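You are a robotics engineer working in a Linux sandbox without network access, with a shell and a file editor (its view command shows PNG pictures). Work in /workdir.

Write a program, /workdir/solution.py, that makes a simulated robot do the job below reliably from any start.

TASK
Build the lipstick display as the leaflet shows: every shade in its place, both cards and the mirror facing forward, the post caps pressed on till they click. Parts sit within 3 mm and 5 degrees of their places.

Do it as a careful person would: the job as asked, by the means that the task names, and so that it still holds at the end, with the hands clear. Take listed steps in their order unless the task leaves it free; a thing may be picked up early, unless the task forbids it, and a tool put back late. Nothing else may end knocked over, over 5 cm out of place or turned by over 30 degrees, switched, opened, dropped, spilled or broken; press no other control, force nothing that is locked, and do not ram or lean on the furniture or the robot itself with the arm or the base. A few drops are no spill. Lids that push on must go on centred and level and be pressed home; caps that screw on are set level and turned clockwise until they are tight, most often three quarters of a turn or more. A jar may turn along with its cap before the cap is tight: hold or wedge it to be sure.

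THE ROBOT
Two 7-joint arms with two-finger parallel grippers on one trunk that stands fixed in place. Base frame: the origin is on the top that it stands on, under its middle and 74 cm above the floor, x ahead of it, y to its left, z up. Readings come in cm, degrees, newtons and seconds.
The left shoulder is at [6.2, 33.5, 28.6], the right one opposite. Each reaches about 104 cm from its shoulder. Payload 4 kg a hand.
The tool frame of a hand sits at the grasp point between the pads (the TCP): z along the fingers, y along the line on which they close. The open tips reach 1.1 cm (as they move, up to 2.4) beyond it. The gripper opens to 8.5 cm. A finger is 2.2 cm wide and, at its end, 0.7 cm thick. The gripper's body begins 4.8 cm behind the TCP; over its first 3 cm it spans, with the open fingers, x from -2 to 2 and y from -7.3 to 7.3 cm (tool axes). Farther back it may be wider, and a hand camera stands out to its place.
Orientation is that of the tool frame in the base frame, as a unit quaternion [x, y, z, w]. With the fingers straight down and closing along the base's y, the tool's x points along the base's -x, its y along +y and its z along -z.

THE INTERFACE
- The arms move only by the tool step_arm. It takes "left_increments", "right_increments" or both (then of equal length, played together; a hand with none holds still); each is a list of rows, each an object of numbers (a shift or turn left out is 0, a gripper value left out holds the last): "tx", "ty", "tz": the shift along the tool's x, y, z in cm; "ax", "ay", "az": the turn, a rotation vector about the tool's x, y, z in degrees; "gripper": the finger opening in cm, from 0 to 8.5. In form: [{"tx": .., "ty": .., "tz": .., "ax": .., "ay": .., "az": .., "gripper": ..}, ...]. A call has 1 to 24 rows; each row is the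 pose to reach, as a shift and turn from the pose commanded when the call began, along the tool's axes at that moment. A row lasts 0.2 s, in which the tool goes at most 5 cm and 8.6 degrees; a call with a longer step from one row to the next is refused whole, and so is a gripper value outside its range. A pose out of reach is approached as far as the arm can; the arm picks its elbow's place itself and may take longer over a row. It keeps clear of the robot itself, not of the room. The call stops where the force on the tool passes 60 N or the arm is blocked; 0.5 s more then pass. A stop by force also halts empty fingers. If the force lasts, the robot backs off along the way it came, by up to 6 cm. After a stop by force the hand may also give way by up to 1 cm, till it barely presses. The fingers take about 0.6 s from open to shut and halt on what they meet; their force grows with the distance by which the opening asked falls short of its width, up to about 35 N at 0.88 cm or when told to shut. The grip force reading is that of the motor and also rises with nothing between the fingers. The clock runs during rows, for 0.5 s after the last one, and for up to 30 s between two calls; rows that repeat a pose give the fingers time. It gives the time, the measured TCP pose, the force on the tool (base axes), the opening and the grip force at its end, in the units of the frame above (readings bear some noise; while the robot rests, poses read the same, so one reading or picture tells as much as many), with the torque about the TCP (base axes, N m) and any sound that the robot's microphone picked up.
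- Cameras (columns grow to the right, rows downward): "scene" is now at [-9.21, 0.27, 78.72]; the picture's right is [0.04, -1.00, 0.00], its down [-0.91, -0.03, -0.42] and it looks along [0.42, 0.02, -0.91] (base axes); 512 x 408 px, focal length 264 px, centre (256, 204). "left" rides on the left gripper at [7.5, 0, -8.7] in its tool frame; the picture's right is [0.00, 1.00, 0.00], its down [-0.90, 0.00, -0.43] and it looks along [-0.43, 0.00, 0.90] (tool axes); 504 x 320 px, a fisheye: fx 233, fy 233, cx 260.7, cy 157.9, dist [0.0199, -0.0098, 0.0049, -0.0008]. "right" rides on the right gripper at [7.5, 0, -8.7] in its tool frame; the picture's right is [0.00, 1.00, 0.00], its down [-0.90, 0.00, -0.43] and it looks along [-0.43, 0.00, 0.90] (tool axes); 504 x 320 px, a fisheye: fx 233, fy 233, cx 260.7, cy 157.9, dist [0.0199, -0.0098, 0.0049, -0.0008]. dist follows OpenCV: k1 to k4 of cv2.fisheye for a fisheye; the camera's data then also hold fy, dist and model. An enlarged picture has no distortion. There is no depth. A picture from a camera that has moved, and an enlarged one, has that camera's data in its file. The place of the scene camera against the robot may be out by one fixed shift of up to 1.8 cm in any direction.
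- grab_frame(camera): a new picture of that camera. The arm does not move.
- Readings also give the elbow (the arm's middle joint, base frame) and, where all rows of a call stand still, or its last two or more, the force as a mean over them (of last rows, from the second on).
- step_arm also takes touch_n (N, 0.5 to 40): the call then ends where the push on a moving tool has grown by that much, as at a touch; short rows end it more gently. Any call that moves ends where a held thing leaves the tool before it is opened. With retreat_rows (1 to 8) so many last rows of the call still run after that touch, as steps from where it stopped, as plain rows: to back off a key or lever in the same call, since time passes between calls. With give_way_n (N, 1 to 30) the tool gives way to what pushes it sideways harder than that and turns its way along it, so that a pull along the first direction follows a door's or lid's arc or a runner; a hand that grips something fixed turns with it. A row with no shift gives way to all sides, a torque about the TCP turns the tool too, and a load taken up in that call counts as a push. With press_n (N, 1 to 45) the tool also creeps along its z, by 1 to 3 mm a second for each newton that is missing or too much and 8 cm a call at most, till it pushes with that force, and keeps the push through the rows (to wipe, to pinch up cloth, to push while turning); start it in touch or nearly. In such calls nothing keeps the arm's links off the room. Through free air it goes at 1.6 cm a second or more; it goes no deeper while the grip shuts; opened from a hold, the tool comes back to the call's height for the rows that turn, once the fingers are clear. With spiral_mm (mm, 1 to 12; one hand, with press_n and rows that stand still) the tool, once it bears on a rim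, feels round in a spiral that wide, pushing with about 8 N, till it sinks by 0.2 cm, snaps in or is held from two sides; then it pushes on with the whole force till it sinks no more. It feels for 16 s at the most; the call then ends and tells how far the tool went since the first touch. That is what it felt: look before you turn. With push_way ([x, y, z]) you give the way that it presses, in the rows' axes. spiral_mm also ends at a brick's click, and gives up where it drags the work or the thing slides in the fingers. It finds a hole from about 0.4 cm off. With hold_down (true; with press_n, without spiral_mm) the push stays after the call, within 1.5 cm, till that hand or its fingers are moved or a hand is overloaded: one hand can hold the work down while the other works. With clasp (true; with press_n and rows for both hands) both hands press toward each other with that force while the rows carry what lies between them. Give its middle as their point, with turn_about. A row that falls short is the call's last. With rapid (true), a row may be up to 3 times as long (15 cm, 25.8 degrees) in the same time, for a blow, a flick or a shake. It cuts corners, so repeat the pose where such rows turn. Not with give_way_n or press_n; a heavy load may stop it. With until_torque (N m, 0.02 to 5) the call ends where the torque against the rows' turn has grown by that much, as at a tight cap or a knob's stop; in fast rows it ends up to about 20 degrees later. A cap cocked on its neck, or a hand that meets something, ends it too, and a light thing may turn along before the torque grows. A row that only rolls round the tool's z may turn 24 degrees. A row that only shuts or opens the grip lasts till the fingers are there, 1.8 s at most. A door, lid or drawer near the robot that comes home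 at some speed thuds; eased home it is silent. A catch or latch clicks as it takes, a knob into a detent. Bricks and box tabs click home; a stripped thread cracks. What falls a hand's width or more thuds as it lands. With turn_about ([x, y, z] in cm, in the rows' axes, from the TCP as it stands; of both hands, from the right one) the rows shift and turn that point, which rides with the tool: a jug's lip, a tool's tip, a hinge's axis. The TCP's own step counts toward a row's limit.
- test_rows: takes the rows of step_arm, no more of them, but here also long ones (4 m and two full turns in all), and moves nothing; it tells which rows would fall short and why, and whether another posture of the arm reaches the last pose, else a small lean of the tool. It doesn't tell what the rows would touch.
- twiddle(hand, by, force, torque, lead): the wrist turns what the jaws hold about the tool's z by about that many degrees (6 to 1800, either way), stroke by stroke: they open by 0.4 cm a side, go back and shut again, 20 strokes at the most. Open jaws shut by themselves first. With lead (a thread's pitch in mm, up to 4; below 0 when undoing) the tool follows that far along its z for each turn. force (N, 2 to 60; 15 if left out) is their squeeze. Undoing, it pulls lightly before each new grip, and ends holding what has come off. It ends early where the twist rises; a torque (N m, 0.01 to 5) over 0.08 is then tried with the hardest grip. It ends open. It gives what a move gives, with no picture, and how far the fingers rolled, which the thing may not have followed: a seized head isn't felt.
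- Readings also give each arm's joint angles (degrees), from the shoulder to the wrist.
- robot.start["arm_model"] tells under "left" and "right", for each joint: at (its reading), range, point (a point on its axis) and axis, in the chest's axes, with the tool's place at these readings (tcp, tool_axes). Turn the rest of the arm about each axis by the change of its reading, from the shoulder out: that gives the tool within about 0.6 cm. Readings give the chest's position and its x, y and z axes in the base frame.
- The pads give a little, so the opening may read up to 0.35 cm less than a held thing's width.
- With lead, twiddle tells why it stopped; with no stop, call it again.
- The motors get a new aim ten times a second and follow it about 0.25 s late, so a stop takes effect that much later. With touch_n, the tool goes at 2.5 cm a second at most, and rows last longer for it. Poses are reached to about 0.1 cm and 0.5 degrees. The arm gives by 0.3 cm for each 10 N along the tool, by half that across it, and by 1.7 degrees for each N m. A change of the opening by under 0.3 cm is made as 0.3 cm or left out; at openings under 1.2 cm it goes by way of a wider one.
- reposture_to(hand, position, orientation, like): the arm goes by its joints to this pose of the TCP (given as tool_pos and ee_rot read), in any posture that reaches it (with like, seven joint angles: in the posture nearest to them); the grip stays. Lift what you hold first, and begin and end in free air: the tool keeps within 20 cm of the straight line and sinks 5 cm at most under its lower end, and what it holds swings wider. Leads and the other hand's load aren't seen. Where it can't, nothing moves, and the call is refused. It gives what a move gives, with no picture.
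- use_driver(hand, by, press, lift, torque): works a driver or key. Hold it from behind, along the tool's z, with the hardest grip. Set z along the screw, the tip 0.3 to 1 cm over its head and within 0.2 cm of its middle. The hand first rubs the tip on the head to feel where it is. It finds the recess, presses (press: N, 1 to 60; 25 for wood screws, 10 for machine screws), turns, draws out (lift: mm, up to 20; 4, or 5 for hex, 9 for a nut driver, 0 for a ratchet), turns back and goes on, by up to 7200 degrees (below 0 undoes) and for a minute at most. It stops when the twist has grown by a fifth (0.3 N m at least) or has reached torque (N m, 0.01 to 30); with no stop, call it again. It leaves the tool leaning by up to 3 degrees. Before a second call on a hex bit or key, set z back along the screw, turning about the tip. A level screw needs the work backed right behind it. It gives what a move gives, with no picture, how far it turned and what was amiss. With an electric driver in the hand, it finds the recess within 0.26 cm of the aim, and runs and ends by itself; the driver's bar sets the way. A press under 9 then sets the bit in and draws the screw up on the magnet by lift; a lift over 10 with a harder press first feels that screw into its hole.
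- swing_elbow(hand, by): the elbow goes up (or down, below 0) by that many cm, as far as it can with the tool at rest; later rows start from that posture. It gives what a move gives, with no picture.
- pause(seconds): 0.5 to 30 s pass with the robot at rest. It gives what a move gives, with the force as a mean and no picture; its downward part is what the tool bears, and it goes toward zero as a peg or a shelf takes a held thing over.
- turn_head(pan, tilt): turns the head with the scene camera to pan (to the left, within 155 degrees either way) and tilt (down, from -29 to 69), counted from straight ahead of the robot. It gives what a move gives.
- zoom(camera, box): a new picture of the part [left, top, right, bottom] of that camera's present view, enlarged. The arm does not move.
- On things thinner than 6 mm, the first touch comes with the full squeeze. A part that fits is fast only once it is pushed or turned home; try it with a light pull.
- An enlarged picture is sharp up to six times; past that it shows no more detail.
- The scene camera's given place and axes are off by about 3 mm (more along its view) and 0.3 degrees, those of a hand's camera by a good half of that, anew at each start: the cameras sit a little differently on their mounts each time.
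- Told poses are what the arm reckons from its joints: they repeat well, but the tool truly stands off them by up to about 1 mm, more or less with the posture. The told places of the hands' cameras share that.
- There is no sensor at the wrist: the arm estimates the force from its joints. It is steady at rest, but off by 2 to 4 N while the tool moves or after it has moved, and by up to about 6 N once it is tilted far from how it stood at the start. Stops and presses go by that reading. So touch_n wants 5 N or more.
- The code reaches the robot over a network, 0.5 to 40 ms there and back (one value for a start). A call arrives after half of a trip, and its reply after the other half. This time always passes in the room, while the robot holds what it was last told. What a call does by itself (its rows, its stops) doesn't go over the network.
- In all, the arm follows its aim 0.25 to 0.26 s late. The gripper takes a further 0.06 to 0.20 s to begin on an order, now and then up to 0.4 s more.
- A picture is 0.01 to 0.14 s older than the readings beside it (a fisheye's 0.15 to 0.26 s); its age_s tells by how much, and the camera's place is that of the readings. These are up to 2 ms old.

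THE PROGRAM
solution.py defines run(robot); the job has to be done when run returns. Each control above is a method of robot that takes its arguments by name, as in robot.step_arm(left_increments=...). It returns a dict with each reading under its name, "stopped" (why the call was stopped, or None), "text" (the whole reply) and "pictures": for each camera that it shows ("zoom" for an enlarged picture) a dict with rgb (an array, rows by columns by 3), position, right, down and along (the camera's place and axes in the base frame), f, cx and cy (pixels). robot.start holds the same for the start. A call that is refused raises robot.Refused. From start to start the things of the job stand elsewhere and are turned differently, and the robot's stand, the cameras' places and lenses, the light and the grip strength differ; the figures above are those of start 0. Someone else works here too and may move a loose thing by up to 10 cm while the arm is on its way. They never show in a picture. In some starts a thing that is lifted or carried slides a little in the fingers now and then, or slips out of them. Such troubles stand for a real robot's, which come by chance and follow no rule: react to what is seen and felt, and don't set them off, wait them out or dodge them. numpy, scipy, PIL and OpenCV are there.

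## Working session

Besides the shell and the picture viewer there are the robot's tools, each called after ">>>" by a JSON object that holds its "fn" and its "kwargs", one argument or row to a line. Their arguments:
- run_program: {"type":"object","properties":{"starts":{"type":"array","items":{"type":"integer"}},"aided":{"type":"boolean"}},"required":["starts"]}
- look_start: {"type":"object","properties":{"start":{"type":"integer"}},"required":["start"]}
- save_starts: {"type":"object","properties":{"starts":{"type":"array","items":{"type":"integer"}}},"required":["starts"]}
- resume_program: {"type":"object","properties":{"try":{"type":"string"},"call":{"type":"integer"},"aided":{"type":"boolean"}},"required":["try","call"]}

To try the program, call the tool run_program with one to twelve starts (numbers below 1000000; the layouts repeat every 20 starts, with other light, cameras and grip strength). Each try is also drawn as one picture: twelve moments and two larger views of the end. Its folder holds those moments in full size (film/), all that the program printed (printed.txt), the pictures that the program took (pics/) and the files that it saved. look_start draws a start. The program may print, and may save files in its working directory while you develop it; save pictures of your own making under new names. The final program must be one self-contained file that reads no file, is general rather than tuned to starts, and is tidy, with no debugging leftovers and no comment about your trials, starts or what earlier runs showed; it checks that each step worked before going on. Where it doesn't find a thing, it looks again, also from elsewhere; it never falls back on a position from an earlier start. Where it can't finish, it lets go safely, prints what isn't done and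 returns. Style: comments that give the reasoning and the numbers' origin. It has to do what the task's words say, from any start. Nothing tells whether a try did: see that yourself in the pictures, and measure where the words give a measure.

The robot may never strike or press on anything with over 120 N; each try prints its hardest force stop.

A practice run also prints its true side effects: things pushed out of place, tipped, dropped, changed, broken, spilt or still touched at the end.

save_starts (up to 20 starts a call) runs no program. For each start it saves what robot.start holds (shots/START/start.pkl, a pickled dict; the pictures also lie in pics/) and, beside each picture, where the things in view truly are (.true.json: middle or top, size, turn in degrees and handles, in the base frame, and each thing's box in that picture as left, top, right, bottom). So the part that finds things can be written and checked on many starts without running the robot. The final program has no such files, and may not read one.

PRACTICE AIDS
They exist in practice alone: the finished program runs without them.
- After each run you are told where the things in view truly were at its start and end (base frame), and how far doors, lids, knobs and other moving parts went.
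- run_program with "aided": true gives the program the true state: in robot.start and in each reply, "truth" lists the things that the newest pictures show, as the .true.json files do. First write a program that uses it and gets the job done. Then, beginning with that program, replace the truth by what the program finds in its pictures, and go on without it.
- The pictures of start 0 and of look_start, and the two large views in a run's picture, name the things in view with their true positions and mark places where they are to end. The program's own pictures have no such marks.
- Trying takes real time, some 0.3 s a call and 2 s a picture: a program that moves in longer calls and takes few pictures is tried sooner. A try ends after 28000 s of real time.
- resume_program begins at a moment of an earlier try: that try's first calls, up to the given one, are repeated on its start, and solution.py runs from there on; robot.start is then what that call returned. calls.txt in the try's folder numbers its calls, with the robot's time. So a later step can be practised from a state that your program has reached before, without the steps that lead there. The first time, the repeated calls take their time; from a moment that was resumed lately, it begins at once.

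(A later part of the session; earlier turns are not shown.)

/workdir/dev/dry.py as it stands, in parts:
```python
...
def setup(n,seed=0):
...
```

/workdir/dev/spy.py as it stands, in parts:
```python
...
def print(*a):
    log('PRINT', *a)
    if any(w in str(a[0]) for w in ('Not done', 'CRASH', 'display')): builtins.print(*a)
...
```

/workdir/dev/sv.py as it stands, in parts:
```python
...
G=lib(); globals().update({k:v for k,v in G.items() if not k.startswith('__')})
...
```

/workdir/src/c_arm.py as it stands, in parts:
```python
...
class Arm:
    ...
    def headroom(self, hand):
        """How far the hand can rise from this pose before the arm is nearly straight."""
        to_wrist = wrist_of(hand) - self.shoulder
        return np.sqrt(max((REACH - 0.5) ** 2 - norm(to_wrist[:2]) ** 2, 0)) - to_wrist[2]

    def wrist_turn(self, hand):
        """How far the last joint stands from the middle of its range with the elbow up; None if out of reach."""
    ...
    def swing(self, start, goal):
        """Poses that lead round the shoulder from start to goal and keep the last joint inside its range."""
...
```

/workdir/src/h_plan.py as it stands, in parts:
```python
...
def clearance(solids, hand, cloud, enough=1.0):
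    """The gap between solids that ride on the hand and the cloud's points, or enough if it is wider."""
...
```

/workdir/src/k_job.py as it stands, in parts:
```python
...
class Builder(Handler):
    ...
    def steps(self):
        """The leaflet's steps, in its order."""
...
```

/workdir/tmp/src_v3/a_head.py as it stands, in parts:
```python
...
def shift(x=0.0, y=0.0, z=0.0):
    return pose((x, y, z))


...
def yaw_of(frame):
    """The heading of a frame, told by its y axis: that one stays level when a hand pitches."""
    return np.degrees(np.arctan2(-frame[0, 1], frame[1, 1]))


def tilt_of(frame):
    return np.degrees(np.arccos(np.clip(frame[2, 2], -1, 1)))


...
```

```bash
cd /workdir && cat src/i_scene.py
```

```text
# ---------------------------------------------------------------------------------------------------------------------
# The robot in its scene: travelling and looking
# ---------------------------------------------------------------------------------------------------------------------

SURVEY_HEIGHT = 36.0
TABLE_LOW, TABLE_HIGH = (-14, -72), (74, 76)
SEEN = 0.4          # a thing that is in view shows 0.6 to 0.9 of its edges


def thinned(way, count=10):
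    return [way[i] for i in sorted(set(np.linspace(0, len(way) - 1, count).round().astype(int)))]


def level(frame):
    """The upright frame at the same place."""
    return shift(*frame[:3, 3])


@dataclass
class Hold:
    arm: Arm
    thing: Thing
    grip: np.ndarray        # the thing's pose in the tool frame
    width: float
    source: np.ndarray      # where it was taken from

    @property
    def pose(self):
        return self.arm.pose @ self.grip

    def hand_at(self, frame):
        return frame @ inverse(self.grip)


class Scene:
    def __init__(self, robot):
        self.arms = [Arm(robot, side) for side in ("left", "right")]
        self.base, self.rack, self.leaflet = base(), rack(), leaflet()
        self.posts, self.mirror = [post(), post()], mirror()
        self.header, self.strip = card("header card", 21.7, HEADER_HEIGHT, 2.6), card("shade strip", 21.6, 3.8, 1.3)
        self.riser, self.pot, self.caps = riser(), pot(), [cap(), cap()]
        self.glosses = [gloss(shade) for shade in GLOSS_SHADES]
        self.lipsticks = [lipstick(shade) for shade in LIPSTICK_SHADES]
        self.racked = [*self.posts, self.mirror, self.header, self.strip]
        self.loose = [self.riser, *self.glosses, *self.lipsticks, self.pot, *self.caps]
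        self.body = robot_body(self.arms)
        self.things = [self.body, self.base, self.rack, self.leaflet, *self.racked, *self.loose]
        self.working = None     # the arm that is not parked
        self.hold = None
        self.barred = []        # arms with poses that they have turned out not to reach

    def cloud(self, *without):
        return cloud_of(thing for thing in self.things if thing not in without)

    def screens(self, *without):
        return [solid for thing in self.things if thing.pose is not None and thing not in without
                for solid in placed(thing.solids, thing.pose)]

    def engage(self, arm):
        """Only one arm is over the table at a time."""
        if self.working not in (None, arm):
            self.park(self.working)
        self.working = arm

    def way_to(self, arm, goal, opening=0):
        solids = hand_solids(round(max(opening, arm.width), 1))
        if self.hold:
            solids = solids + placed(self.hold.thing.solids, self.hold.grip)
        return plan_way(arm, arm.pose, goal, solids, self.cloud())

    def move(self, arm, way, **options):
        """A move through free air: nothing may stop it."""
        stopped = arm.follow(way, **options)["stopped"]
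        self.check_hold()
        if stopped:
            raise Trouble(f"the {arm.side} arm was stopped: {stopped}")

    def check_hold(self):
        if self.hold and self.hold.arm.width < self.hold.width - 0.2:
            thing, self.hold = self.hold.thing, None
            raise Lost(f"the {thing.name} has slipped out of the fingers")

    def travel(self, arm, goal, opening=None):
        self.engage(arm)
        way = self.way_to(arm, goal, opening or 0)
        if way is None:
            self.barred.append((arm, goal))
            raise Trouble(f"the {arm.side} arm finds no free way")
        self.move(arm, way[:1])
        self.move(arm, way[1:], grip=opening)
        arm.note(arm.call("swing_elbow", hand=arm.side, by=10))
        if norm(arm.pose[:3, 3] - way[-1][:3, 3]) > 1.5 or not arm.reaches([goal]):
            self.barred.append((arm, goal))
            raise Trouble(f"the {arm.side} arm falls short")
        self.move(arm, [way[-1], goal], step=2.5)
        arm.rest()

    def park(self, arm):
        """Out to the side, so far that the elbow leans away from the other arm."""
        self.travel(arm, shift(4, 72 * arm.sign, SURVEY_HEIGHT) @ fingers_down(-90 * arm.sign), WIDE)
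        self.working = None

    def sweep(self, arm):
        """Views of this arm's half of the table."""
        self.travel(arm, shift(2, 57 * arm.sign, SURVEY_HEIGHT) @ fingers_down(-90 * arm.sign), WIDE)
        views = arm.look_round()
        for x, y in ((28, 60), (28, 44), (28, 28), (28, 12), (28, -4), (10, 12)):
            self.travel(arm, shift(x, y * arm.sign, SURVEY_HEIGHT) @ fingers_down(90 * arm.sign), WIDE)
            views += arm.look_round()
        return views

    def survey(self):
        for arm in self.arms:
            self.move(arm, [shift(z=SURVEY_HEIGHT - arm.pose[2, 3]) @ arm.pose])
        self.park(self.arms[1])
        views = {arm: self.sweep(arm) for arm in self.arms}
        chart = Chart(sum(views.values(), []), TABLE_LOW, TABLE_HIGH)
        for thing, reach in ((self.base, 6), (self.rack, 6), (self.leaflet, 30)):
            score, thing.pose = chart.search(thing, [turn(z=yaw) for yaw in range(-reach, reach + 1, 2)])[0]
            if score < 0.4:
                raise Trouble(f"the {thing.name} is not to be seen")
        self.fill_rack()
        for arm in self.arms[::-1]:
            self.calibrate(arm, views[arm], arm is self.arms[-1])
        views = sum(views.values(), [])
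        self.rack.pose, _ = fit(self.rack.solids, self.rack.pose, views, (0.8, 0.8, 0, 0, 0, 3))
        self.fill_rack()
        self.chart = Chart(views, TABLE_LOW, TABLE_HIGH)
        for thing in self.loose:
            self.spot(thing, self.chart)

    def fill_rack(self):
        for thing, place in zip(self.racked, RACK_PLACES):
            thing.pose = self.rack.pose @ shift(*place, RACK_FLOOR)

    def calibrate(self, arm, survey, first):
        """Finds how the camera sits on the hand, from views of the base with the hand turned all ways."""
        views, solids = [], self.base.solids
        self.engage(arm)
        for yaw, height in itertools.product((0, 90, 180, 270), (20, 32)):
            hand = self.base.pose @ shift(z=height) @ fingers_down(yaw) @ shift(x=height / 5 - 6)
            if strain(arm, hand, WIDE, self.cloud()) < 4 and clearance(hand_solids(WIDE), hand, self.cloud(), 2.5) > 2.2 \
                    and self.way_to(arm, hand, WIDE):
                self.travel(arm, hand, WIDE)
                views.append(arm.look(carry(self.base.pose, lattice((-8.5, 8.5), (-14, 14), [BASE_TOP]))))
        views += [view for view in survey if view.holds(view.pixels(self.base.pose[:3, 3]), -100)]
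        seen = []
        for view in views:
            own, _ = fit(solids, self.base.pose, [view], (0.9, 0.9, 0, 0, 0, 1.5))
            own, quality = fit(solids, own, [view], (0.2, 0.2, 0.5, 0.3, 0.3, 0.3))
            if quality > 0.45:
                seen.append(Edges(view, solids, own, 0.2))
                seen[-1].match(own, 0.03)
        if len(seen) < 4:
            raise Trouble("the base is not seen well enough to check the cameras")
        start = self.base.pose

        def misses(x):
            frame = moved(start, (*x[:2], 0, 0, 0, x[2]))
            return np.concatenate([edges.misses(frame, moved(edges.view.camera, x[3:])) for edges in seen])

        x = least_squares(misses, np.zeros(9), loss="soft_l1", f_scale=0.015).x
        found = moved(start, (*x[:2], 0, 0, 0, x[2]))
        if first:
            self.base.pose = found
        arm.offset = self.base.pose[:3, 3] - found[:3, 3]
        arm.mount = moved(arm.mount, x[3:])
        for view in survey:
            view.camera = shift(*arm.offset) @ moved(view.camera, x[3:])

    def taken(self, thing):
        """Where this thing cannot stand, as something else does."""
        others = [other for other in self.loose if other is not thing and other.pose is not None]
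        return [solid for other in others for solid in placed(other.solids[:1], other.pose)] + \
            placed([box(18, 33, -1, 30)], self.base.pose) + placed([box(11, 25, -1, 30)], self.rack.pose) + \
            placed([box(16, 42, -1, 30, x=8)], self.leaflet.pose) + \
            [drum(9, -1, 30, *arm.shoulder[:2]) for arm in self.arms] + [drum(9, -1, 30), box(18, 5, -1, 30, x=-2)]

    def spot(self, thing, chart):
        """Looks for a thing by its colours and keeps the guess that its edges bear out best."""
        step = 15 if thing.period == 90 else 5
        stances = [turn(z=yaw) for yaw in np.arange(-thing.period / 2, thing.period / 2, step)] or [np.eye(4)]
        best, thing.pose = 0.15, None
        for score, guess in chart.search(thing, stances, self.taken(thing), 3):
            if score > best:
                near = sorted((view for view in chart.views if view.holds(view.pixels(guess[:3, 3]))),
                              key=lambda view: norm(view.eye - guess[:3, 3]))[:3]
                found, quality = self.settle(thing, guess, near, 0.6, step)
                if quality > SEEN and score * quality > best:
                    best, thing.pose = score * quality, found
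        return thing.pose is not None

    def settle(self, thing, guess, views, reach, twist, rise=0):
        """The pose of a resting thing, which can only be off by a shift and a turn about the vertical."""
        frame = level(guess)
        twist = 0 if thing.period == 0 and tilt_of(guess) < 5 else twist
        found, quality = fit(placed(thing.solids, inverse(frame) @ guess), frame, views,
                             (reach, reach, rise, 0, 0, twist), self.screens(thing))
        return found @ inverse(frame) @ guess, quality

    def look_at(self, arm, thing, frame, margin=0.6):
        return arm.look(carry(frame, thing.corners + margin * np.sign(thing.corners - thing.corners.mean(0))))

    def find(self, thing, near):
        """Looks for a thing round the place where it was last, then over the whole table."""
        thing.pose = None
        if near is not None:
            views, arm = [], self.working
            for yaw in (0, 120, 240):
                hand = shift(*near[:2], 26) @ fingers_down(yaw_of(arm.pose) + yaw) @ shift(x=-3)
                if strain(arm, hand, WIDE, self.cloud()) < 4 and self.way_to(arm, hand, WIDE):
                    self.travel(arm, hand, WIDE)
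                    views += arm.look_round()
            if views and self.spot(thing, Chart(views, near - 16, near + 16)):
                return
        self.chart = Chart([view for arm in self.arms for view in self.sweep(arm)], TABLE_LOW, TABLE_HIGH)
        if not self.spot(thing, self.chart):
            raise Trouble(f"the {thing.name} is nowhere to be seen")
```

```bash
cd /workdir && cat src/j_handler.py src/k_job.py
```

```text
# ---------------------------------------------------------------------------------------------------------------------
# Taking and placing
# ---------------------------------------------------------------------------------------------------------------------

TOUCH = 6           # the force reading wanders by up to 4 N
# The holes leave 0.06 cm a side, about what a picture tells. A foot that lands on the rim is lifted and tried again at
# these offsets along and across the camera's view; along it, a picture tells least.
HOPS = sorted(itertools.product((0, 0.1, -0.1, 0.2, -0.2, 0.3, -0.3), (0, 0.07, -0.07, 0.14, -0.14)),
              key=lambda hop: norm(np.multiply(hop, (0.7, 1))))[:21]


def hovers(thing, hand, opening):
    """The heights over a grasp from which the hand looks at a thing: over all parts, just over this one, and round it."""
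    tips = lowest(finger_solids(opening), hand)
    over_all, over_it = OVER_PARTS + 0.5 - tips, carry(thing.pose, thing.corners)[:, 2].max() + 1.5 - tips
    return [over_all, over_it, 0] if over_all > over_it + 2.5 else [max(over_all, over_it), 0]


class Handler(Scene):
    def open_to(self, arm, hand, solids, cloud):
        """Whether a way leads to this pose that the robot itself finds within reach; if not, the pose is barred."""
        way = plan_way(arm, arm.pose, hand, solids, cloud)
        if way:
            self.engage(arm)
            if arm.reaches(thinned(way) + [hand]):
                return True
        self.barred.append((arm, hand))
        return False

    def choose(self, thing, place):
        """A plan that has been checked with the robot, or None."""
        cloud = self.cloud(thing)
        for _ in range(20):
            plan = plan_move(self.arms, thing, place, cloud, self.barred)
            if plan is None:
                break
            empty, load = hand_solids(plan.opening), placed(thing.solids, inverse(plan.grasp.hand))
            if self.open_to(plan.arm, thing.pose @ plan.spin @ plan.grasp.hand, empty + load, cloud) and \
                    self.open_to(plan.arm, plan.place @ plan.grasp.hand, empty + load, cloud):
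                return plan
        return None

    def take(self, thing, plan):
        """Comes down on a thing in stages with a look at each, since it may be moved while the arm is on its way."""
        arm, grasp = plan.arm, plan.spin @ plan.grasp.hand
        rises = hovers(thing, thing.pose @ grasp, plan.opening)
        self.travel(arm, shift(z=rises[0]) @ thing.pose @ grasp, plan.opening)
        for last, rise in zip([None] + rises, rises):
            if last:
                self.move(arm, [shift(z=last) @ thing.pose @ grasp])
                self.move(arm, [shift(z=rise) @ thing.pose @ grasp], step=0.5, touch_n=8)
                arm.rest()
            reach = 0.3 if last or thing not in self.loose else 0.7
            twist = 1 if thing not in self.loose else 3 if last or thing.period != 90 else 10
            found, quality = self.settle(thing, thing.pose, [self.look_at(arm, thing, thing.pose, 1.0)], reach, twist)
            if quality < SEEN:
                raise Lost(f"the {thing.name} is no longer where it was")
            thing.pose = found
        self.move(arm, [thing.pose @ grasp])
        arm.squeeze(0)
        arm.rest()
        width, view = arm.width, self.look_at(arm, thing, thing.pose)
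        found, quality = self.settle(thing, thing.pose, [view], 0.15, 0)
        if abs(width - plan.grasp.width) > 0.2 or quality < SEEN:
            arm.squeeze(plan.opening)
            raise Lost(f"the fingers closed to {width:.1f} cm, not on the {thing.name}")
        self.hold = Hold(arm, thing, inverse(view.hand) @ found @ plan.spin, width, found @ plan.spin)
        thing.pose = None
        self.move(arm, [shift(z=3) @ arm.pose], step=0.6)

    def regard(self):
        """Looks how the held thing sits now: it can slide down between the pads and swing about them."""
        hold = self.hold
        self.check_hold()
        view, screens = self.look_at(hold.arm, hold.thing, hold.pose), self.screens()
        pads = level(view.hand @ shift(z=finger_reach(hold.width) - 0.9)) @ turn(z=yaw_of(view.hand))
        sits = inverse(pads) @ hold.pose
        solids = placed(hold.thing.solids, sits)
        slide, swing = hold.thing.slack
        reach = (0, 0.1, slide / 12, 0.3, swing / 10, 0.2)
        found, quality = fit(solids, pads, [view], reach, screens)
        if slide:
            slid, _ = fit(solids, pads, [view], (0, 0, slide, 0, swing, 0), screens)
            slid, better = fit(solids, slid, [view], reach, screens)
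            if better > quality + 0.02:         # in doubt it has not moved
                found, quality = slid, better
        if quality > SEEN:
            hold.grip = inverse(view.hand) @ found @ sits

    def sight(self, place, depth, holders):
        """The place as this hand's camera sees it from here; each posture has its own error of up to 1 mm."""
        hold, frame = self.hold, level(place)
        foot = hold.thing.corners[:, :2].max(0)
        view = hold.arm.look(carry(place, lattice(*np.outer(foot + 4, (1, -1)), [depth])))
        solids = [solid for holder in holders for solid in placed(holder.solids, inverse(frame) @ holder.pose)]
        found, quality = fit(solids, frame, [view], (0.2, 0.2, 0, 0, 0, 0.2 * (foot.max() > 5)),
                             self.screens(*holders) + placed(hold.thing.solids, hold.pose))
        return found @ inverse(frame) @ place if quality > 0.5 else place

    def level_out(self, rim):
        """Sets a card down beside its slot: that swings it level between the pads and tells its height."""
        hold, arm, beside = self.hold, self.hold.arm, rim @ shift(x=-0.55)
        self.move(arm, [hold.hand_at(shift(z=2.5) @ beside)])
        arm.follow([hold.hand_at(shift(z=-1) @ beside)], step=0.15, touch_n=TOUCH + 2)
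        arm.rest()
        self.check_hold()
        print(hold.thing.name, "levelled at", (inverse(beside) @ hold.pose)[:3, 3].round(2))
        hold.grip = inverse(arm.pose) @ shift(z=rim[2, 3] - hold.pose[2, 3]) @ hold.pose
        self.move(arm, [shift(z=1) @ arm.pose], step=0.5)

    def sink(self, aim, depth):
        """Lowers the held thing from just over the rim till it touches; tells whether that is on the floor."""
        hold, arm = self.hold, self.hold.arm
        foot = hold.thing.corners[hold.thing.corners[:, 2] < 1]
        for height, step, touch in ((depth - 0.6, 0.1, TOUCH), (-0.6, 0.2, TOUCH), (-0.6, 0.1, 2 * TOUCH)):
            if arm.follow([hold.hand_at(shift(z=height) @ aim)], step=step, touch_n=touch)["stopped"] or height < 0:
                arm.rest()
                self.regard()
                gap = carry(hold.pose, foot)[:, 2].max() - aim[2, 3]
                print(hold.thing.name, "foot at", (inverse(level(aim)) @ hold.pose)[:3, 3].round(2), round(gap, 2))
                if gap < 0.45 or gap > depth - 0.3:
                    return gap < 0.45
        return False

    def lower(self, place, depth, holders=()):
        """Brings the held thing down into a hole of this depth; returns where it then stands."""
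        hold, arm = self.hold, self.hold.arm
        self.travel(arm, hold.hand_at(shift(z=depth + 2.5) @ place))
        self.regard()
        for hop in [(0, 0)] + HOPS:
            if not any(hold.thing.slack):
                self.level_out(shift(z=depth) @ place)
            self.move(arm, [hold.hand_at(shift(z=depth + 1) @ place)])
            arm.rest()
            self.regard()
            seen = self.sight(place, depth, holders) if holders else place
            aim = shift(*carry(turn(z=yaw_of(arm.pose)), (*hop, 0))) @ seen
            for height in (0.7, 0.4):       # the second move makes up for what the first has missed
                self.move(arm, [hold.hand_at(shift(z=depth + height) @ aim)])
            if self.sink(aim, depth):
                return seen
            self.move(arm, [shift(z=max(place[2, 3] + depth + 2.5 - hold.pose[2, 3], 0.5)) @ arm.pose], step=0.6)
        raise Trouble(f"the {hold.thing.name} does not go in")

    def let_go(self, place, away=(0, 0, 1)):
        """Opens the fingers, draws back and checks that the thing stands at its place."""
        (arm, thing, width), self.hold = (self.hold.arm, self.hold.thing, self.hold.width), None
        thing.pose = place
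        arm.squeeze(max(width + LET_GO, 1.3))       # under 1.2 cm the fingers go by way of a wider opening
        self.move(arm, [shift(*np.multiply(away, 7)) @ arm.pose], step=1.0)
        arm.rest()
        found, quality = self.settle(thing, place, [self.look_at(arm, thing, place)], 0.25, 1)
        if quality < SEEN:
            raise Lost(f"the {thing.name} does not stand where it was let go")
        thing.pose = found

    def free_spots(self, thing):
        """Places on the bare table where the thing could be set down, those midway between the arms first."""
        cloud, bare = self.cloud(thing), self.chart.layer("bare", 0)
        for x, y in sorted(itertools.product(range(12, 60, 4), range(-56, 60, 4)), key=lambda at: norm(np.subtract(at, (24, 0)))):
            place = shift(x, y) @ turn(z=180 * round(yaw_of(thing.pose) / 180) * (thing.period == 180))
            cells = ((carry(place, thing.skin)[:, :2] - self.chart.low) / Chart.CELL).astype(int)
            if bare[tuple(cells.T)].mean() > 0.6 and clearance(thing.solids, shift(z=0.2) @ place, cloud, 3.1) > 3:
                yield place

    def fetch(self, thing, place):
        """Takes a thing so that it can be brought to the place, if need be by way of a free spot on the table.
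        Returns the place, turned as the grasp needs it."""
        plan = self.choose(thing, place)
        if plan is None and thing in self.loose:
            cloud = self.cloud(thing)
            for spot in itertools.islice(self.free_spots(thing), 40):
                onward = plan_move(self.arms, replace(thing, pose=spot), place, cloud, self.barred)
                first = onward and self.choose(thing, spot)
                if first:
                    self.take(thing, first)
                    self.let_go(self.lower(first.place, 0))
                    plan = self.choose(thing, place)
                    break
        if plan is None:
            raise Trouble(f"no arm can bring the {thing.name} to its place")
        self.take(thing, plan)
        return plan.place


# ---------------------------------------------------------------------------------------------------------------------
# The job
# ---------------------------------------------------------------------------------------------------------------------

class Builder(Handler):
    def insert(self, thing, place, depth, holders):
        self.let_go(self.lower(self.fetch(thing, place), depth, holders))

    def into_base(self, thing, spot, yaw=0, rim=BASE_TOP):
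        self.insert(thing, self.base.pose @ shift(*spot, FLOOR) @ turn(z=yaw), rim - FLOOR, [self.base])

    def slide_header(self, thing):
        left, right = (post.pose[:3, 3] for post in self.posts)
        middle = shift(*(left + right) / 2) @ turn(z=np.degrees(np.arctan2(*(right - left)[:2] * (1, -1))))
        self.insert(thing, middle @ shift(z=POST_TOP - GROOVE), GROOVE, self.posts)

    def cap_post(self, thing, holder):
        clicks = sum(arm.clicks for arm in self.arms)
        self.insert(thing, holder.pose @ shift(z=POST_TOP), PEG, [holder])
        arm = self.working
        top = level(thing.pose) @ shift(z=CAP_TOP + finger_reach(0)) @ fingers_down(yaw_of(arm.pose))
        self.move(arm, [shift(z=3) @ top], grip=0.0)
        self.move(arm, [shift(z=0.6) @ top])
        arm.follow([shift(z=-0.5) @ top], step=0.1, touch_n=TOUCH)
        for force in (15, 25, 35, 45):
            if sum(arm.clicks for arm in self.arms) == clicks:
                arm.press(force)
        self.move(arm, [shift(z=5) @ top], step=1.0)
        if sum(arm.clicks for arm in self.arms) == clicks:
            raise Trouble("the post cap did not click")

    def set_riser(self, thing):
        home = self.base.pose @ shift(*RISER_PLACE, FLOOR)
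        entry = self.base.pose @ shift(*RISER_PLACE, BASE_TOP) @ shift(x=-2.05) @ turn(y=-8.6) @ shift(2, 0, -0.85)
        place = self.fetch(thing, entry)
        hold, arm = self.hold, self.hold.arm
        self.travel(arm, hold.hand_at(shift(-0.5, 0, 2) @ place))
        self.regard()
        place = self.sight(place, 1, [self.base])
        self.move(arm, [hold.hand_at(shift(z=1.2) @ place)])
        arm.follow([hold.hand_at(place)], step=0.1, touch_n=TOUCH)
        self.let_go(home, (-0.2, 0, 1.2))

    def steps(self):
        """The leaflet's steps, in its order."""
        yield self.posts[0], lambda thing: self.into_base(thing, SOCKETS[0], 0, SOCKET_TOP)
        yield self.posts[1], lambda thing: self.into_base(thing, SOCKETS[1], 180, SOCKET_TOP)
        yield self.header, self.slide_header
        for thing, holder in zip(self.caps, self.posts):
            yield thing, lambda thing: self.cap_post(thing, holder)
        yield self.riser, self.set_riser
        for thing, hole in zip(self.glosses, RISER_HOLES):
            yield thing, lambda thing: self.insert(thing, self.riser.pose @ shift(*hole, RISER_TOP - 1.8), 1.8, [self.riser])
        for thing, spot in ((self.strip, STRIP_PLACE), (self.mirror, MIRROR_PLACE), (self.pot, POT_PLACE), *zip(self.lipsticks, RINGS)):
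            yield thing, lambda thing: self.into_base(thing, spot)

    def build(self):
        self.survey()
        for thing, step in self.steps():
            near, self.barred = None, []
            for attempt in range(4):
                try:
                    if thing.pose is None:
                        self.find(thing, near)
                    step(thing)
                    break
                except Trouble as trouble:
                    print(trouble)
                    if self.hold or attempt == 3 or isinstance(trouble, Lost) and thing not in self.loose:
                        raise
                    near = self.working.pose[:3, 3]
                    self.move(self.working, [shift(z=6) @ self.working.pose], step=1.5)
                    if isinstance(trouble, Lost):
                        thing.pose = None
        self.park(self.working)
        print("The display is built.")


def run(robot):
    try:
        Builder(robot).build()
    except Trouble as trouble:
        print("Not done:", trouble)
```

```bash
cd /workdir && cat dev/dry.py dev/t3.py dev/spy.py dev/sum.py dev/mk.sh dev/vf.py
```

```text
# dry run of the planning on stored layouts, with no robot:  python dry.py seed_count layouts...
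from sv import *
import time, itertools
G['print']=lambda *a:None
class FakeRobot:
    class Refused(Exception): pass
    def __init__(s,n): s.start=pickle.load(open(f'{ROOT}/shots/0/start.pkl','rb'))
def fake(arm):
    arm.told=arm.pose
    def follow(way,step=4,grip=None,**o):
        for h in way:
            w=arm.wrist_turn(h); arm.told=h
            if w is not None: arm.reply[arm.side+'_joint angles']=[0]*6+[-arm.sign*w]
        if grip is not None: arm.reply[arm.side+'_grip_width']=grip or arm.want
        arm.reply['stopped']=None; return arm.reply
    arm.reply=dict(arm.reply); arm.follow=follow; arm.rest=lambda *a:None; arm.reaches=lambda way:all(arm.wrist_turn(h) is not None for h in way[-1:]); arm.call=lambda *a,**k:None; arm.note=lambda r:None
    def press(*a,**k): arm.clicks+=1
    arm.press=press; arm.want=0
class Dry(Builder):
    def look_at(s,arm,*a):
        v=type('V',(),{})(); v.hand=arm.pose; return v
    def settle(s,thing,guess,*a,**k): return guess,1
    def regard(s): pass
    def sight(s,place,*a): return place
    def level_out(s,*a): pass
    def check_hold(s): pass
    def sink(s,aim,depth): s.hold.arm.follow([s.hold.hand_at(aim)]); return True
    def take(s,thing,plan):
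        plan.arm.want=plan.grasp.width; s.line+=f" {plan.arm.side[0]}{180-tilt_of(plan.grasp.hand):.0f}:{plan.cost:.0f}"; s.takes+=1; super().take(thing,plan)
def setup(n,seed=0):
    b=Dry(FakeRobot(0)); [fake(a) for a in b.arms]; b.line=''; b.takes=0
    big=pickle.load(open(f'{ROOT}/tmp/big{n}.pkl','rb')); sm=pickle.load(open(f'{ROOT}/tmp/small{n}.pkl','rb'))
    b.base.pose,b.rack.pose,b.leaflet.pose=big['base'],big['rack'],big['leaflet']; b.fill_rack()
    for t in b.loose: t.pose=sm[t.name+str(int(t is b.caps[1]))]
    f=f'{ROOT}/tmp/bare{n}.npy'
    b.chart=Chart([],TABLE_LOW,TABLE_HIGH)
    if not os.path.exists(f): np.save(f,Chart([v for s,v in survey(n)[0]],TABLE_LOW,TABLE_HIGH).layer('bare',0))
    b.chart.layers['bare',0]=np.load(f)
    rng=np.random.default_rng(seed)
    for t in b.loose if seed else ():
        for _ in range(30):
            a=rng.uniform(0,2*np.pi); P=shift(*rng.uniform(3,10)*np.array([np.cos(a),np.sin(a)]))@t.pose@turn(z=rng.uniform(-20,20))
            if clearance(t.solids,shift(z=.2)@P,b.cloud(t),2.1)>2 and -8<P[0,3]<60 and abs(P[1,3])<68: t.pose=P; break
    for a in b.arms: a.follow([shift(z=36-a.pose[2,3])@a.pose]); b.working=None; b.park(a)
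    return b
if __name__=='__main__':
  for seed in map(int,sys.argv[1].split(',')):
    for n in map(int,sys.argv[2:]):
        t0=time.time(); b=setup(n,seed)
        for thing,step in b.steps():
            b.barred=[]; at=thing.pose; k=b.takes
            for attempt in range(3):
                try: step(thing); break
                except Trouble as e:
                    b.line+=f' [{thing.name} {at[:2,3].round(0)} {yaw_of(at):.0f}: {e}]'
                    if b.hold: b.hold=None; thing.pose=at
                    if 'no arm' in str(e): break
            if b.takes>k+1: b.line+='*'
        print(n,seed,b.line if os.environ.get('V') else ''.join(__import__('re').findall(r'\[.*?\].*?\]|\*',b.line)),round(time.time()-t0),flush=True)
from dry import *
def why(arm,start,goal,solids,cloud):
    f=lambda h:f"{h[:3,3].round(0)} yaw {yaw_of(h):.0f} lean {180-tilt_of(h):.0f} wt {arm.wrist_turn(h)}"
    print(' NOWAY',arm.side,f(start),'->',f(goal))
    for height in (14,22,30):
        first,last=(shift(z=max(min(height-h[2,3],arm.headroom(h)),0))@h for h in (start,goal)); way=[first]+arm.swing(first,last)
        print('  ',height,' '.join('X' if arm.wrist_turn(h) is None else f'{max(clearance(solids,h,cloud,2.1),0):.0f}' for h in way))
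pw=G['plan_way']; cnt=[0]
def spy(*a):
    w=pw(*a)
    if w is None and cnt[0]<LIM and (ALL or sys._getframe(1).f_code.co_name=='way_to'): cnt[0]+=1; why(*a)
    if cnt[0]>=LIM: raise KeyboardInterrupt
    return w
G['plan_way']=spy
for n,LIM,ALL,name in ((8,1,0,'cap'),(10,1,0,'purple lip'),(4,3,1,'beige'),(15,3,1,'purple lip')):
    b=setup(n); cnt[0]=0; print(n); al=ALL
    try:
        for thing,step in b.steps(): b.barred=[]; ALL=al and name in thing.name; step(thing)
    except KeyboardInterrupt: pass


# ---- development logging (not part of the final program)
import sys, pickle, traceback, builtins, re, time
np.set_printoptions(precision=2, suppress=True, linewidth=200)
LOG = open('log.txt', 'w'); STATE = dict(n=0, t=0, k=0); FITS = []
def log(*a):
    builtins.print(f"[{STATE['n']} {STATE['t']:.0f}s]", *a, file=LOG, flush=True)
def print(*a):
    log('PRINT', *a)
    if any(w in str(a[0]) for w in ('Not done', 'CRASH', 'display')): builtins.print(*a)
def ps(F): return f"{F[:3,3]} yaw {yaw_of(F):.1f} tilt {tilt_of(F):.1f}"
class Spy:
    def __init__(s, r): s._r = r
    def __getattr__(s, k):
        a = getattr(s._r, k)
        if k in ('start', 'Refused'): return a
        def f(**kw):
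            r = a(**kw); STATE['n'] += 1; STATE['t'] = r.get('time', STATE['t'])
            side = kw.get('hand') or ('left' if 'left_increments' in kw else 'right')
            extra = [l for l in r['text'].split('\n') if not re.match(r'(time|left_|right_|chest|head pan|left joints allow|right joints allow)', l) and l.strip()]
            if k == 'step_arm':
                rows = kw[side + '_increments']; opts = {o: v for o, v in kw.items() if 'incr' not in o and o != 'push_way'}
                if opts or r['stopped'] or len(rows) == 1 and rows[0].get('gripper') == 0 or extra:
                    log(' step', side[0], len(rows), opts, 'pos', np.array(r[side + '_tool_pos']), 'F', np.array(r[side + '_ft_force']).round(1), 'w', r[side + '_grip_width'], r[side + '_gripper_force'], '|', ' / '.join(extra).replace('the force on the tool changed by as much as was asked', 'TOUCH').split('; the commanded pose')[0][:300], 'HEARD' * ('heard' in r['text']))
            elif k == 'test_rows':
                if 'every row' not in r['text']: log(' test', r['text'][:300])
            elif k in ('reposture_to',) or r.get('stopped') or k != 'zoom' and 'sound' in r['text'].lower(): log(' ', k, ' / '.join(extra)[:200])
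            if r.get('truth'): STATE['truth'] = r['truth']
            return r
        return f
_fit = fit
def true_gap(th, F):
    if th is None or not STATE.get('truth'): return ''
    words = th.name.split(); mid = carry(F, (th.corners.min(0) + th.corners.max(0)) / 2)
    c = [o for o in STATE['truth'] if all(w in o['name'].split() for w in words)]
    if not c: return ''
    o = min(c, key=lambda o: norm(np.array(o['centre']) - mid))
    return f"TRUE gap {np.array(o['centre']) - mid} tilt {o.get('tilt')} yaw {o.get('yaw')}"
def pack(v):
    return {k: (v.rgb.astype('uint8') if k == 'rgb' else getattr(v, k)) for k in ('rgb', 'focal', 'middle', 'camera', 'hand', 'opening')}
PACKS = {}
def fit(solids, frame, views, reach, screens=(), **kw):
    F, q = _fit(solids, frame, views, reach, screens, **kw)
    f = sys._getframe(1)
    if f.f_code.co_name == '<genexpr>': f = f.f_back
    who = f.f_code.co_name; L = f.f_locals
    th = L.get('thing') or getattr(L.get('hold'), 'thing', None)
    d = inverse(L['pads'] if who == 'regard' else frame) @ F
    if who != 'calibrate':
        T = F @ L['sits'] if who == 'regard' else F @ inverse(frame) @ L['guess'] if who == 'settle' else None
        who = f.f_back.f_code.co_name if who == 'settle' else who + '/' + f.f_back.f_back.f_code.co_name if who == 'regard' else who
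        gap = true_gap(th, T) if T is not None else ''
        if not (who.startswith('regard') and reach[2] > 1):
            log(f' fit#{len(FITS)}', who, getattr(th, 'name', ''), 'd', d[:3, 3], turn_of(d), 'q', round(q, 2), gap)
        for v in views[:3]:
            if not hasattr(v, 'packed'): v.packed = pack(v)
        FITS.append(dict(who=who, name=getattr(th, 'name', ''), solids=[(s.shape, s.frame, s.half, s.sharp, s.bevel) for s in solids], frame=frame, result=F, reach=reach, q=q, T=T, gap=gap,
                         screens=[(s.shape, s.frame, s.half, s.sharp, s.bevel) for s in screens], views=[v.packed for v in views[:3]]))
    return F, q
_regard = Handler.regard
def regard(self):
    h = self.hold; before = h.pose; _regard(self); d = inverse(level(before) @ turn(z=yaw_of(h.arm.pose))) @ h.pose @ inverse(before) @ level(before) @ turn(z=yaw_of(h.arm.pose))
    log(' REGARD', h.thing.name, 'foot moved', d[:3, 3], turn_of(d), true_gap(h.thing, h.pose))
Handler.regard = regard
_plan_move = plan_move
def plan_move(arms, thing, place, cloud, *a, **kw):
    p = _plan_move(arms, thing, place, cloud, *a, **kw)
    if sys._getframe(1).f_code.co_name != 'choose': return p
    if p: log('PLAN', thing.name, ps(thing.pose), '->', p.arm.side, 'pick yaw', round(yaw_of(thing.pose @ p.spin @ p.grasp.hand)), 'put yaw', round(yaw_of(p.place @ p.grasp.hand)), 'lean', round(180 - tilt_of(p.grasp.hand)), 'cost', round(p.cost, 1))
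    else: log('PLAN', thing.name, ps(thing.pose), 'none')
    return p
_calibrate = Scene.calibrate
def calibrate(self, arm, *a):
    _calibrate(self, arm, *a); d = inverse(CAMERA_MOUNT) @ arm.mount
    log('CAL', arm.side, d[:3, 3], turn_of(d), 'offset', arm.offset, 'base', ps(self.base.pose))
Scene.calibrate = calibrate
_run = run
def run(robot):
    t0 = time.process_time()
    try: _run(Spy(robot))
    except Exception: print('CRASH', traceback.format_exc()[-1500:])
    import resource; log('cpu', round(time.process_time() - t0), 'MB', resource.getrusage(resource.RUSAGE_SELF).ru_maxrss // 1000)
    pickle.dump(FITS, open('fits.pkl', 'wb'))
# compact summary of logs: python sum.py 014
import sys,glob,re
vec=lambda s:[float(x) for x in s.split()]
for f in sorted(glob.glob(f'/workdir/runs/{sys.argv[1]}*/log.txt'),key=lambda f:int(f.split('start')[-1].split('/')[0])):
    print('==',f.split('/')[-2]); L=open(f).read().split('\n')
    for l in L:
        show=any(w in l for w in (' test ','spiral','CRASH','none','cpu','NOTE')) or ('heard' in l and 'snap' not in l) or ('stopped' in l and 'TOUCH' not in l)
        if 'PRINT' in l:
            m=re.search(r'foot at \[(.*?)\] (\S+)',l)
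            show=not m or max(map(abs,vec(m.group(1))+[float(m.group(2))]))>.3
        m=re.search(r'REGARD.*moved \[(.*?)\] \[(.*?)\]',l)
        if m and (max(map(abs,vec(m.group(1))))>.2 or max(map(abs,vec(m.group(2))))>1.2): show=True
        m=re.search(r'TRUE gap \[(.*?)\] tilt (\S+)',l)
        if m and max(map(abs,vec(m.group(1))))>.32 and ' spot ' not in l and ' regard' not in l: show=True
        m=re.search(r' q ([\d.]+)',l)
        if m and float(m.group(1))<.5 and ' spot ' not in l: show=True
        if show: print(re.sub(r'\s+',' ',l)[:int(sys.argv[2]) if len(sys.argv)>2 else 170])
#!/bin/bash
cd /workdir; cat src/*.py dev/spy.py "$@" > solution.py; python3 -m py_compile solution.py && echo ok
# view fits:  python vf.py run_dir cols scale i j k ...
from sv import *
def load(run):
    F=pickle.load(open(glob.glob(f'{ROOT}/runs/{run}*/fits.pkl')[0],'rb'))
    for f in F:
        f['solids']=[Solid(*s) for s in f['solids']]; f['screens']=[Solid(*s) for s in f['screens']]; f['views']=[unpack(v) for v in f['views']]
    return F
def show(f,i,size=420,k=0,frame=None,plain=False):
    v=f['views'][k]; s=size/max(v.rgb.shape[:2])
    im=draw(v,f['solids'],f['result'] if frame is None else frame,s,screens=f['screens']) if not plain else cv2.resize(u8(255*(v.rgb/255)**.75),None,fx=s,fy=s,interpolation=cv2.INTER_CUBIC)
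    cv2.putText(im,f"{i} {f['who']} {f['name']} {f['q']:.2f}",(3,12),0,.42,(255,255,0),1,cv2.LINE_AA); return im
if __name__=='__main__':
    F=load(sys.argv[1]); ids=sys.argv[4:]
    save(tile([show(F[int(i.rstrip('p'))],i,int(sys.argv[3]),plain=i.endswith('p')) for i in ids],int(sys.argv[2])),'a.png')
```

View /workdir/start0/pics/000_scene.png

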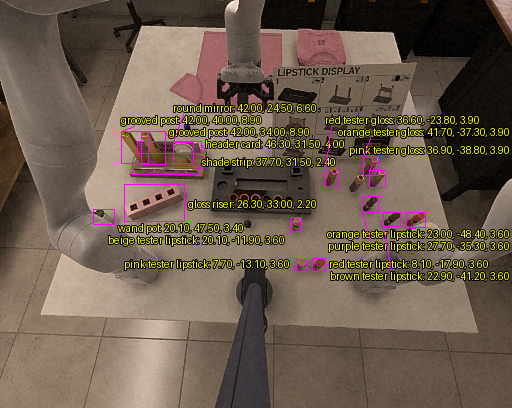

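```bash
cd /workdir && ls runs/ runs/016_start6 && ls tmp | head -80 && cat dev/sv.py
```

```text
runs/:
002_start1
003_start0
004_start0
005_start0
006_start0
007_start0
007_start4
007_start5
008_start4
009_start0
009_start1
009_start2
009_start3
009_start4
009_start5
009_start6
009_start7
009_start8
009_start9
010_start10
010_start11
010_start12
010_start13
010_start14
010_start15
010_start16
010_start17
010_start18
010_start19
011_start0
012_start0
013_start0
013_start1
013_start2
013_start3
013_start5
013_start6
014_start0
014_start1
014_start2
014_start3
014_start5
014_start6
015_start0
015_start2
015_start5
015_start6
016_start0
016_start2
016_start6
016_start7

runs/016_start6:
calls.txt
film
film.png
fits.pkl
log.txt
pics
printed.txt
solution.py
a.png
b.png
bare0.npy
bare1.npy
bare10.npy
bare11.npy
bare12.npy
bare13.npy
bare14.npy
bare15.npy
bare16.npy
bare17.npy
bare18.npy
bare19.npy
bare2.npy
bare3.npy
bare4.npy
bare5.npy
bare6.npy
bare7.npy
bare8.npy
bare9.npy
big0.pkl
big1.pkl
big10.pkl
big11.pkl
big12.pkl
big13.pkl
big14.pkl
big15.pkl
big16.pkl
big17.pkl
big18.pkl
big19.pkl
big2.pkl
big3.pkl
big4.pkl
big5.pkl
big6.pkl
big7.pkl
big8.pkl
big9.pkl
c.png
d1.txt
d2.txt
m.png
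m2.pkl
m2.png
o1
o2
sc0.png
sc12.png
sc18.png
sc6.png
small0.pkl
small1.pkl
small10.pkl
small11.pkl
small12.pkl
small13.pkl
small14.pkl
small15.pkl
small16.pkl
small17.pkl
small18.pkl
small19.pkl
small2.pkl
small3.pkl
small4.pkl
small5.pkl
small6.pkl
small7.pkl
small8.pkl
small9.pkl
src_v3
import pickle,glob,sys,os,json
import numpy as np, cv2
from PIL import Image
ROOT='/workdir'
def lib():
    g={}
    for f in sorted(glob.glob(ROOT+'/src/*.py')):
        exec(compile(open(f).read(),f,'exec'),g)
    return g
G=lib(); globals().update({k:v for k,v in G.items() if not k.startswith('__')})
def unpack(d):
    v=View.__new__(View); v.__dict__=dict(d); v.likenesses={}; return v
def survey(n):
    f=glob.glob(f'{ROOT}/runs/0{"09" if n<10 else "10"}_start{n}/survey.pkl')[0]
    d=pickle.load(open(f,'rb')); T=[]
    for s,v,t in d:
        for o in t or []:
            if not any(o['name']==p['name'] and np.hypot(*np.subtract(o['centre'],p['centre'])[:2])<.5 for p in T): T.append(o)
    return [(s,unpack(v)) for s,v,t in d],T
def u8(im): return np.clip(im,0,255).astype('uint8')
def save(im,f): Image.fromarray(u8(im)).save(ROOT+'/tmp/'+f)
def tile(ims,cols,scale=1):
    ims=[cv2.resize(u8(i),None,fx=scale,fy=scale,interpolation=cv2.INTER_AREA if scale<1 else cv2.INTER_CUBIC) for i in ims]
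    h=max(i.shape[0] for i in ims); w=max(i.shape[1] for i in ims); cols=min(cols,len(ims))
    W=np.zeros((h*((len(ims)+cols-1)//cols),w*cols,3),'uint8')
    for j,i in enumerate(ims):
        if i.ndim==2: i=np.dstack([i]*3)
        W[(j//cols)*h:(j//cols)*h+i.shape[0],(j%cols)*w:(j%cols)*w+i.shape[1]]=i
    return W
def draw(v,solids,frame,scale=2,im=None,col=(0,255,0),gain=1,screens=(),crop=False):
    if im is None: im=cv2.resize(u8(255*(np.clip(v.rgb/255*gain,0,1))**.75),None,fx=scale,fy=scale,interpolation=cv2.INTER_CUBIC)
    e=Edges(v,solids,frame,.1,screens)
    for p in e.pixels:
        cv2.circle(im,tuple((((p+.5)*scale-.5)*16).astype(int)),14,col,-1,cv2.LINE_AA,4)
    if crop and len(e.pixels):
        lo=np.maximum((e.pixels.min(0)*scale-crop).astype(int),0); hi=(e.pixels.max(0)*scale+crop).astype(int)
        im=im[lo[1]:hi[1],lo[0]:hi[0]]
    return im
def rect(v,frame,x0,x1,y0,y1,z,res):
    xs=x1-(np.arange(int(round((x1-x0)/res)))+.5)*res; ys=y1-(np.arange(int(round((y1-y0)/res)))+.5)*res
    X,Y=np.meshgrid(xs,ys,indexing='ij')
    return cv2.remap(v.rgb,v.pixels(carry(frame,np.stack([X,Y,np.full_like(X,z)],-1))).astype('float32'),None,cv2.INTER_CUBIC)
np.set_printoptions(precision=3,suppress=True,linewidth=160)
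```

```bash
cd /workdir/dev && export OMP_NUM_THREADS=1 OPENBLAS_NUM_THREADS=1; (python3 dry.py 0 0 1 2 3 4 5 6 7 8 9 > ../tmp/d1.txt 2>&1 &) ; python3 dry.py 0 10 11 12 13 14 15 16 17 18 19 > ../tmp/d2.txt 2>&1; sleep 20; cat ../tmp/d1.txt ../tmp/d2.txt
```

```text
0 0  7
1 0  8
2 0  7
3 0  9
4 0 *[beige lipstick [ -3. -28.] -0: the left arm finds no free way][beige lipstick [ -3. -28.] -0: the right arm finds no free way][beige lipstick [ -3. -28.] -0: the right arm finds no free way]* 58
5 0  7
6 0 * 10
7 0 [post cap [16. 24.] -0: the right arm finds no free way]* 9
10 0  9
11 0 [gloss riser [21. 37.] 170: the right arm finds no free way]* 9
12 0  8
13 0 *[shade strip [28. 41.] -0: no arm can bring the shade strip to its place][wand pot [45. 24.] -0: the right arm finds no free way]* 15
14 0  7
15 0 [red lipstick [ 13. -29.] -0: the left arm finds no free way]* 15
16 0  9
17 0  8
18 0  7
19 0 * 10
```

```bash
cd /workdir/dev && cat > t3.py <<'EOF'
from dry import *
def why(arm,start,goal,solids,cloud):
    f=lambda h:f"{h[:3,3].round(0)} yaw {yaw_of(h):.0f} lean {180-tilt_of(h):.0f} wt {arm.wrist_turn(h)}"
    print(' NOWAY',sys._getframe(4).f_code.co_name,arm.side,f(start),'->',f(goal))
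    for height in (14,22,30,38):
        first,last=(shift(z=max(min(height-h[2,3],arm.headroom(h)),0))@h for h in (start,goal)); way=[first]+arm.swing(first,last)
        print('  ',height,' '.join('X' if arm.wrist_turn(h) is None else f'{max(clearance(solids,h,cloud,2.1),0):.0f}' for h in way))
pw=G['plan_way']
def spy(*a):
    w=pw(*a)
    if w is None and sys._getframe(1).f_code.co_name=='way_to': why(*a); raise KeyboardInterrupt
    return w
G['plan_way']=spy
for n in map(int,sys.argv[2:]):
    b=setup(n,int(sys.argv[1])); print(n)
    try:
        for thing,step in b.steps():
            b.barred=[]
            try: step(thing)
            except Trouble as e: print(e)
    except KeyboardInterrupt: print(thing.name)
EOF
cat ../tmp/d1.txt | tail -2; python3 t3.py 0 4 7 8 11 13 15
```

```text
6 0 * 10
7 0 [post cap [16. 24.] -0: the right arm finds no free way]* 9
4
 NOWAY take left [ 4. 72. 36.] yaw -90 lean 0 wt -2.934922218479334 -> [ -3. -28.  12.] yaw -30 lean 20 wt -89.80951003311216
   14 2 2 2 2 2 2 2 2 2 2 2 2 2 2 2 2 2 2 2 2 2 2 2 2 2 2 2 2 2 2 2 2 2 2 2 2 2 2 2 0 0 0 1 2 1 0 0 2 0 0 0 0 0 0 0 1
   22 2 2 2 2 2 2 2 2 2 2 2 2 2 2 2 2 2 2 2 2 2 2 2 2 2 2 2 2 2 2 2 2 2 2 2 2 2 2 2 2 0 1 2 2 2 2 2 2 0 0 0 0 0 0 0 1
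   30 2 2 2 2 2 2 2 2 2 2 2 2 2 2 2 2 2 2 2 2 2 2 2 2 2 2 2 2 2 2 2 2 2 2 2 2 2 2 2 2 2 2 2 2 2 2 2 2 1 0 0 0 0 0 0 2
   38 2 2 2 2 2 2 2 2 2 2 2 2 2 2 2 2 2 2 2 2 2 2 2 2 2 2 2 2 2 2 2 2 2 2 2 2 2 2 2 2 2 2 2 2 2 2 2 2 2 2 1 0 0 0 0 2
beige lipstick
7
 NOWAY take right [  4. -72.  36.] yaw 90 lean 0 wt 2.936425058695912 -> [16. 24. 12.] yaw -120 lean 0 wt -20.08517283460284
   14 2 2 2 2 2 2 2 2 2 2 2 2 2 2 2 2 2 2 2 2 1 0 0 0 0 0 0 0 0 0 0 0 0 0 0 1 2 2 2 2 0 1 0 0 1 2 2 0
   22 2 2 2 2 2 2 2 2 2 2 2 2 2 2 2 2 2 2 2 2 2 2 1 1 1 0 0 0 0 0 0 1 1 2 2 2 2 2 2 2 2 2 2 2 2 2 2 0
   30 2 2 2 2 2 2 2 2 2 2 2 2 2 2 2 2 2 2 2 2 2 2 2 2 2 2 2 2 2 2 2 2 2 2 2 2 2 2 2 2 2 2 2 2 2 2 2 0
   38 2 2 2 2 2 2 2 2 2 2 2 2 2 2 2 2 2 2 2 2 2 2 2 2 2 2 2 2 2 2 2 2 2 2 2 2 2 2 2 2 2 2 2 2 2 2 2 1
post cap
8
 NOWAY lower right [ 16. -37.  10.] yaw 120 lean 30 wt -6.100180549356022 -> [29.  9. 12.] yaw -90 lean 30 wt 18.97647051377524
   14 2 2 2 2 2 2 2 2 2 2 2 2 0 0 0 0 0 0 0 0 1 2
   22 1 2 2 2 2 2 2 2 2 2 2 2 2 2 2 2 2 2 2 2 2 2
   30 1 2 2 2 2 2 2 2 2 2 2 2 2 2 2 2 2 2 X X X X
   38 1 2 2 2 2 2 2 2 2 2 2 X X X X X X X X X X X
red lipstick
11
 NOWAY take right [ 39. -12.  27.] yaw -90 lean 0 wt 58.44708521186619 -> [21. 37. 12.] yaw -100 lean 10 wt 1.9800176271851366
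   14 2 2 2 2 2 2 2 2 2 0 2 2 2 2 2 2 2 2 1
   22 2 2 2 2 2 2 2 2 2 2 2 2 2 2 2 2 2 2 1
   30 2 2 2 2 2 2 2 2 2 2 2 2 2 2 2 2 2 2 1
   38 2 2 2 2 2 2 2 2 2 2 2 2 2 2 2 2 2 2 2 1
gloss riser
13
no arm can bring the shade strip to its place
 NOWAY take right [  4. -72.  36.] yaw 90 lean 0 wt 2.936425058695912 -> [46. 23. 12.] yaw 135 lean 10 wt -93.66487108853487
   14 2 2 2 2 2 2 2 2 2 2 2 2 2 2 2 2 2 2 2 2 2 2 2 2 2 2 2 0 0 0 1 2 2 2 2 2 2 2 2 2 2 1 1 2 2 2 2 2 2
   22 2 2 2 2 2 2 2 2 2 2 2 2 2 2 2 2 2 2 2 2 2 2 2 2 2 2 2 0 0 0 1 2 2 2 2 2 2 2 2 2 2 1 1 2 2 2 2 2 2
   30 2 2 2 2 2 2 2 2 2 2 2 2 2 2 2 2 2 2 2 2 2 2 2 2 2 2 2 0 0 0 1 2 2 2 2 2 2 2 2 2 2 1 1 2 2 2 2 2 2
   38 2 2 2 2 2 2 2 2 2 2 2 2 2 2 2 2 2 2 2 2 2 2 2 2 2 2 2 0 0 0 1 1 2 2 2 2 2 2 2 2 2 1 1 2 2 2 2 2 2
wand pot
15
 NOWAY take left [ 4. 72. 36.] yaw -90 lean 0 wt -2.934922218479334 -> [ 14. -29.  13.] yaw -165 lean 30 wt 70.87645932327113
   14 2 2 2 2 2 2 2 2 2 2 2 2 2 2 2 2 2 2 2 2 2 2 2 2 2 2 2 2 2 2 2 2 2 2 2 2 2 2 2 2 2 1 1 2 1 2 1 1 2 2 2 2 1
   22 2 2 2 2 2 2 2 2 2 2 2 2 2 2 2 2 2 2 2 2 2 2 2 2 2 2 2 2 2 2 2 2 2 2 2 2 2 2 2 2 2 2 2 2 2 2 2 2 2 2 2 1
   30 2 2 2 2 2 2 2 2 2 2 2 2 2 2 2 2 2 2 2 2 2 2 2 2 2 2 2 2 2 2 2 2 2 2 2 2 2 2 2 2 2 2 2 2 2 2 2 2 2 2 2 1
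   38 2 2 2 2 2 2 2 2 2 2 2 2 2 2 2 2 2 2 2 2 2 2 2 2 2 2 2 2 2 2 2 2 2 2 2 2 2 2 2 X X X X X X X X X 2 2 2 1
red lipstick
```

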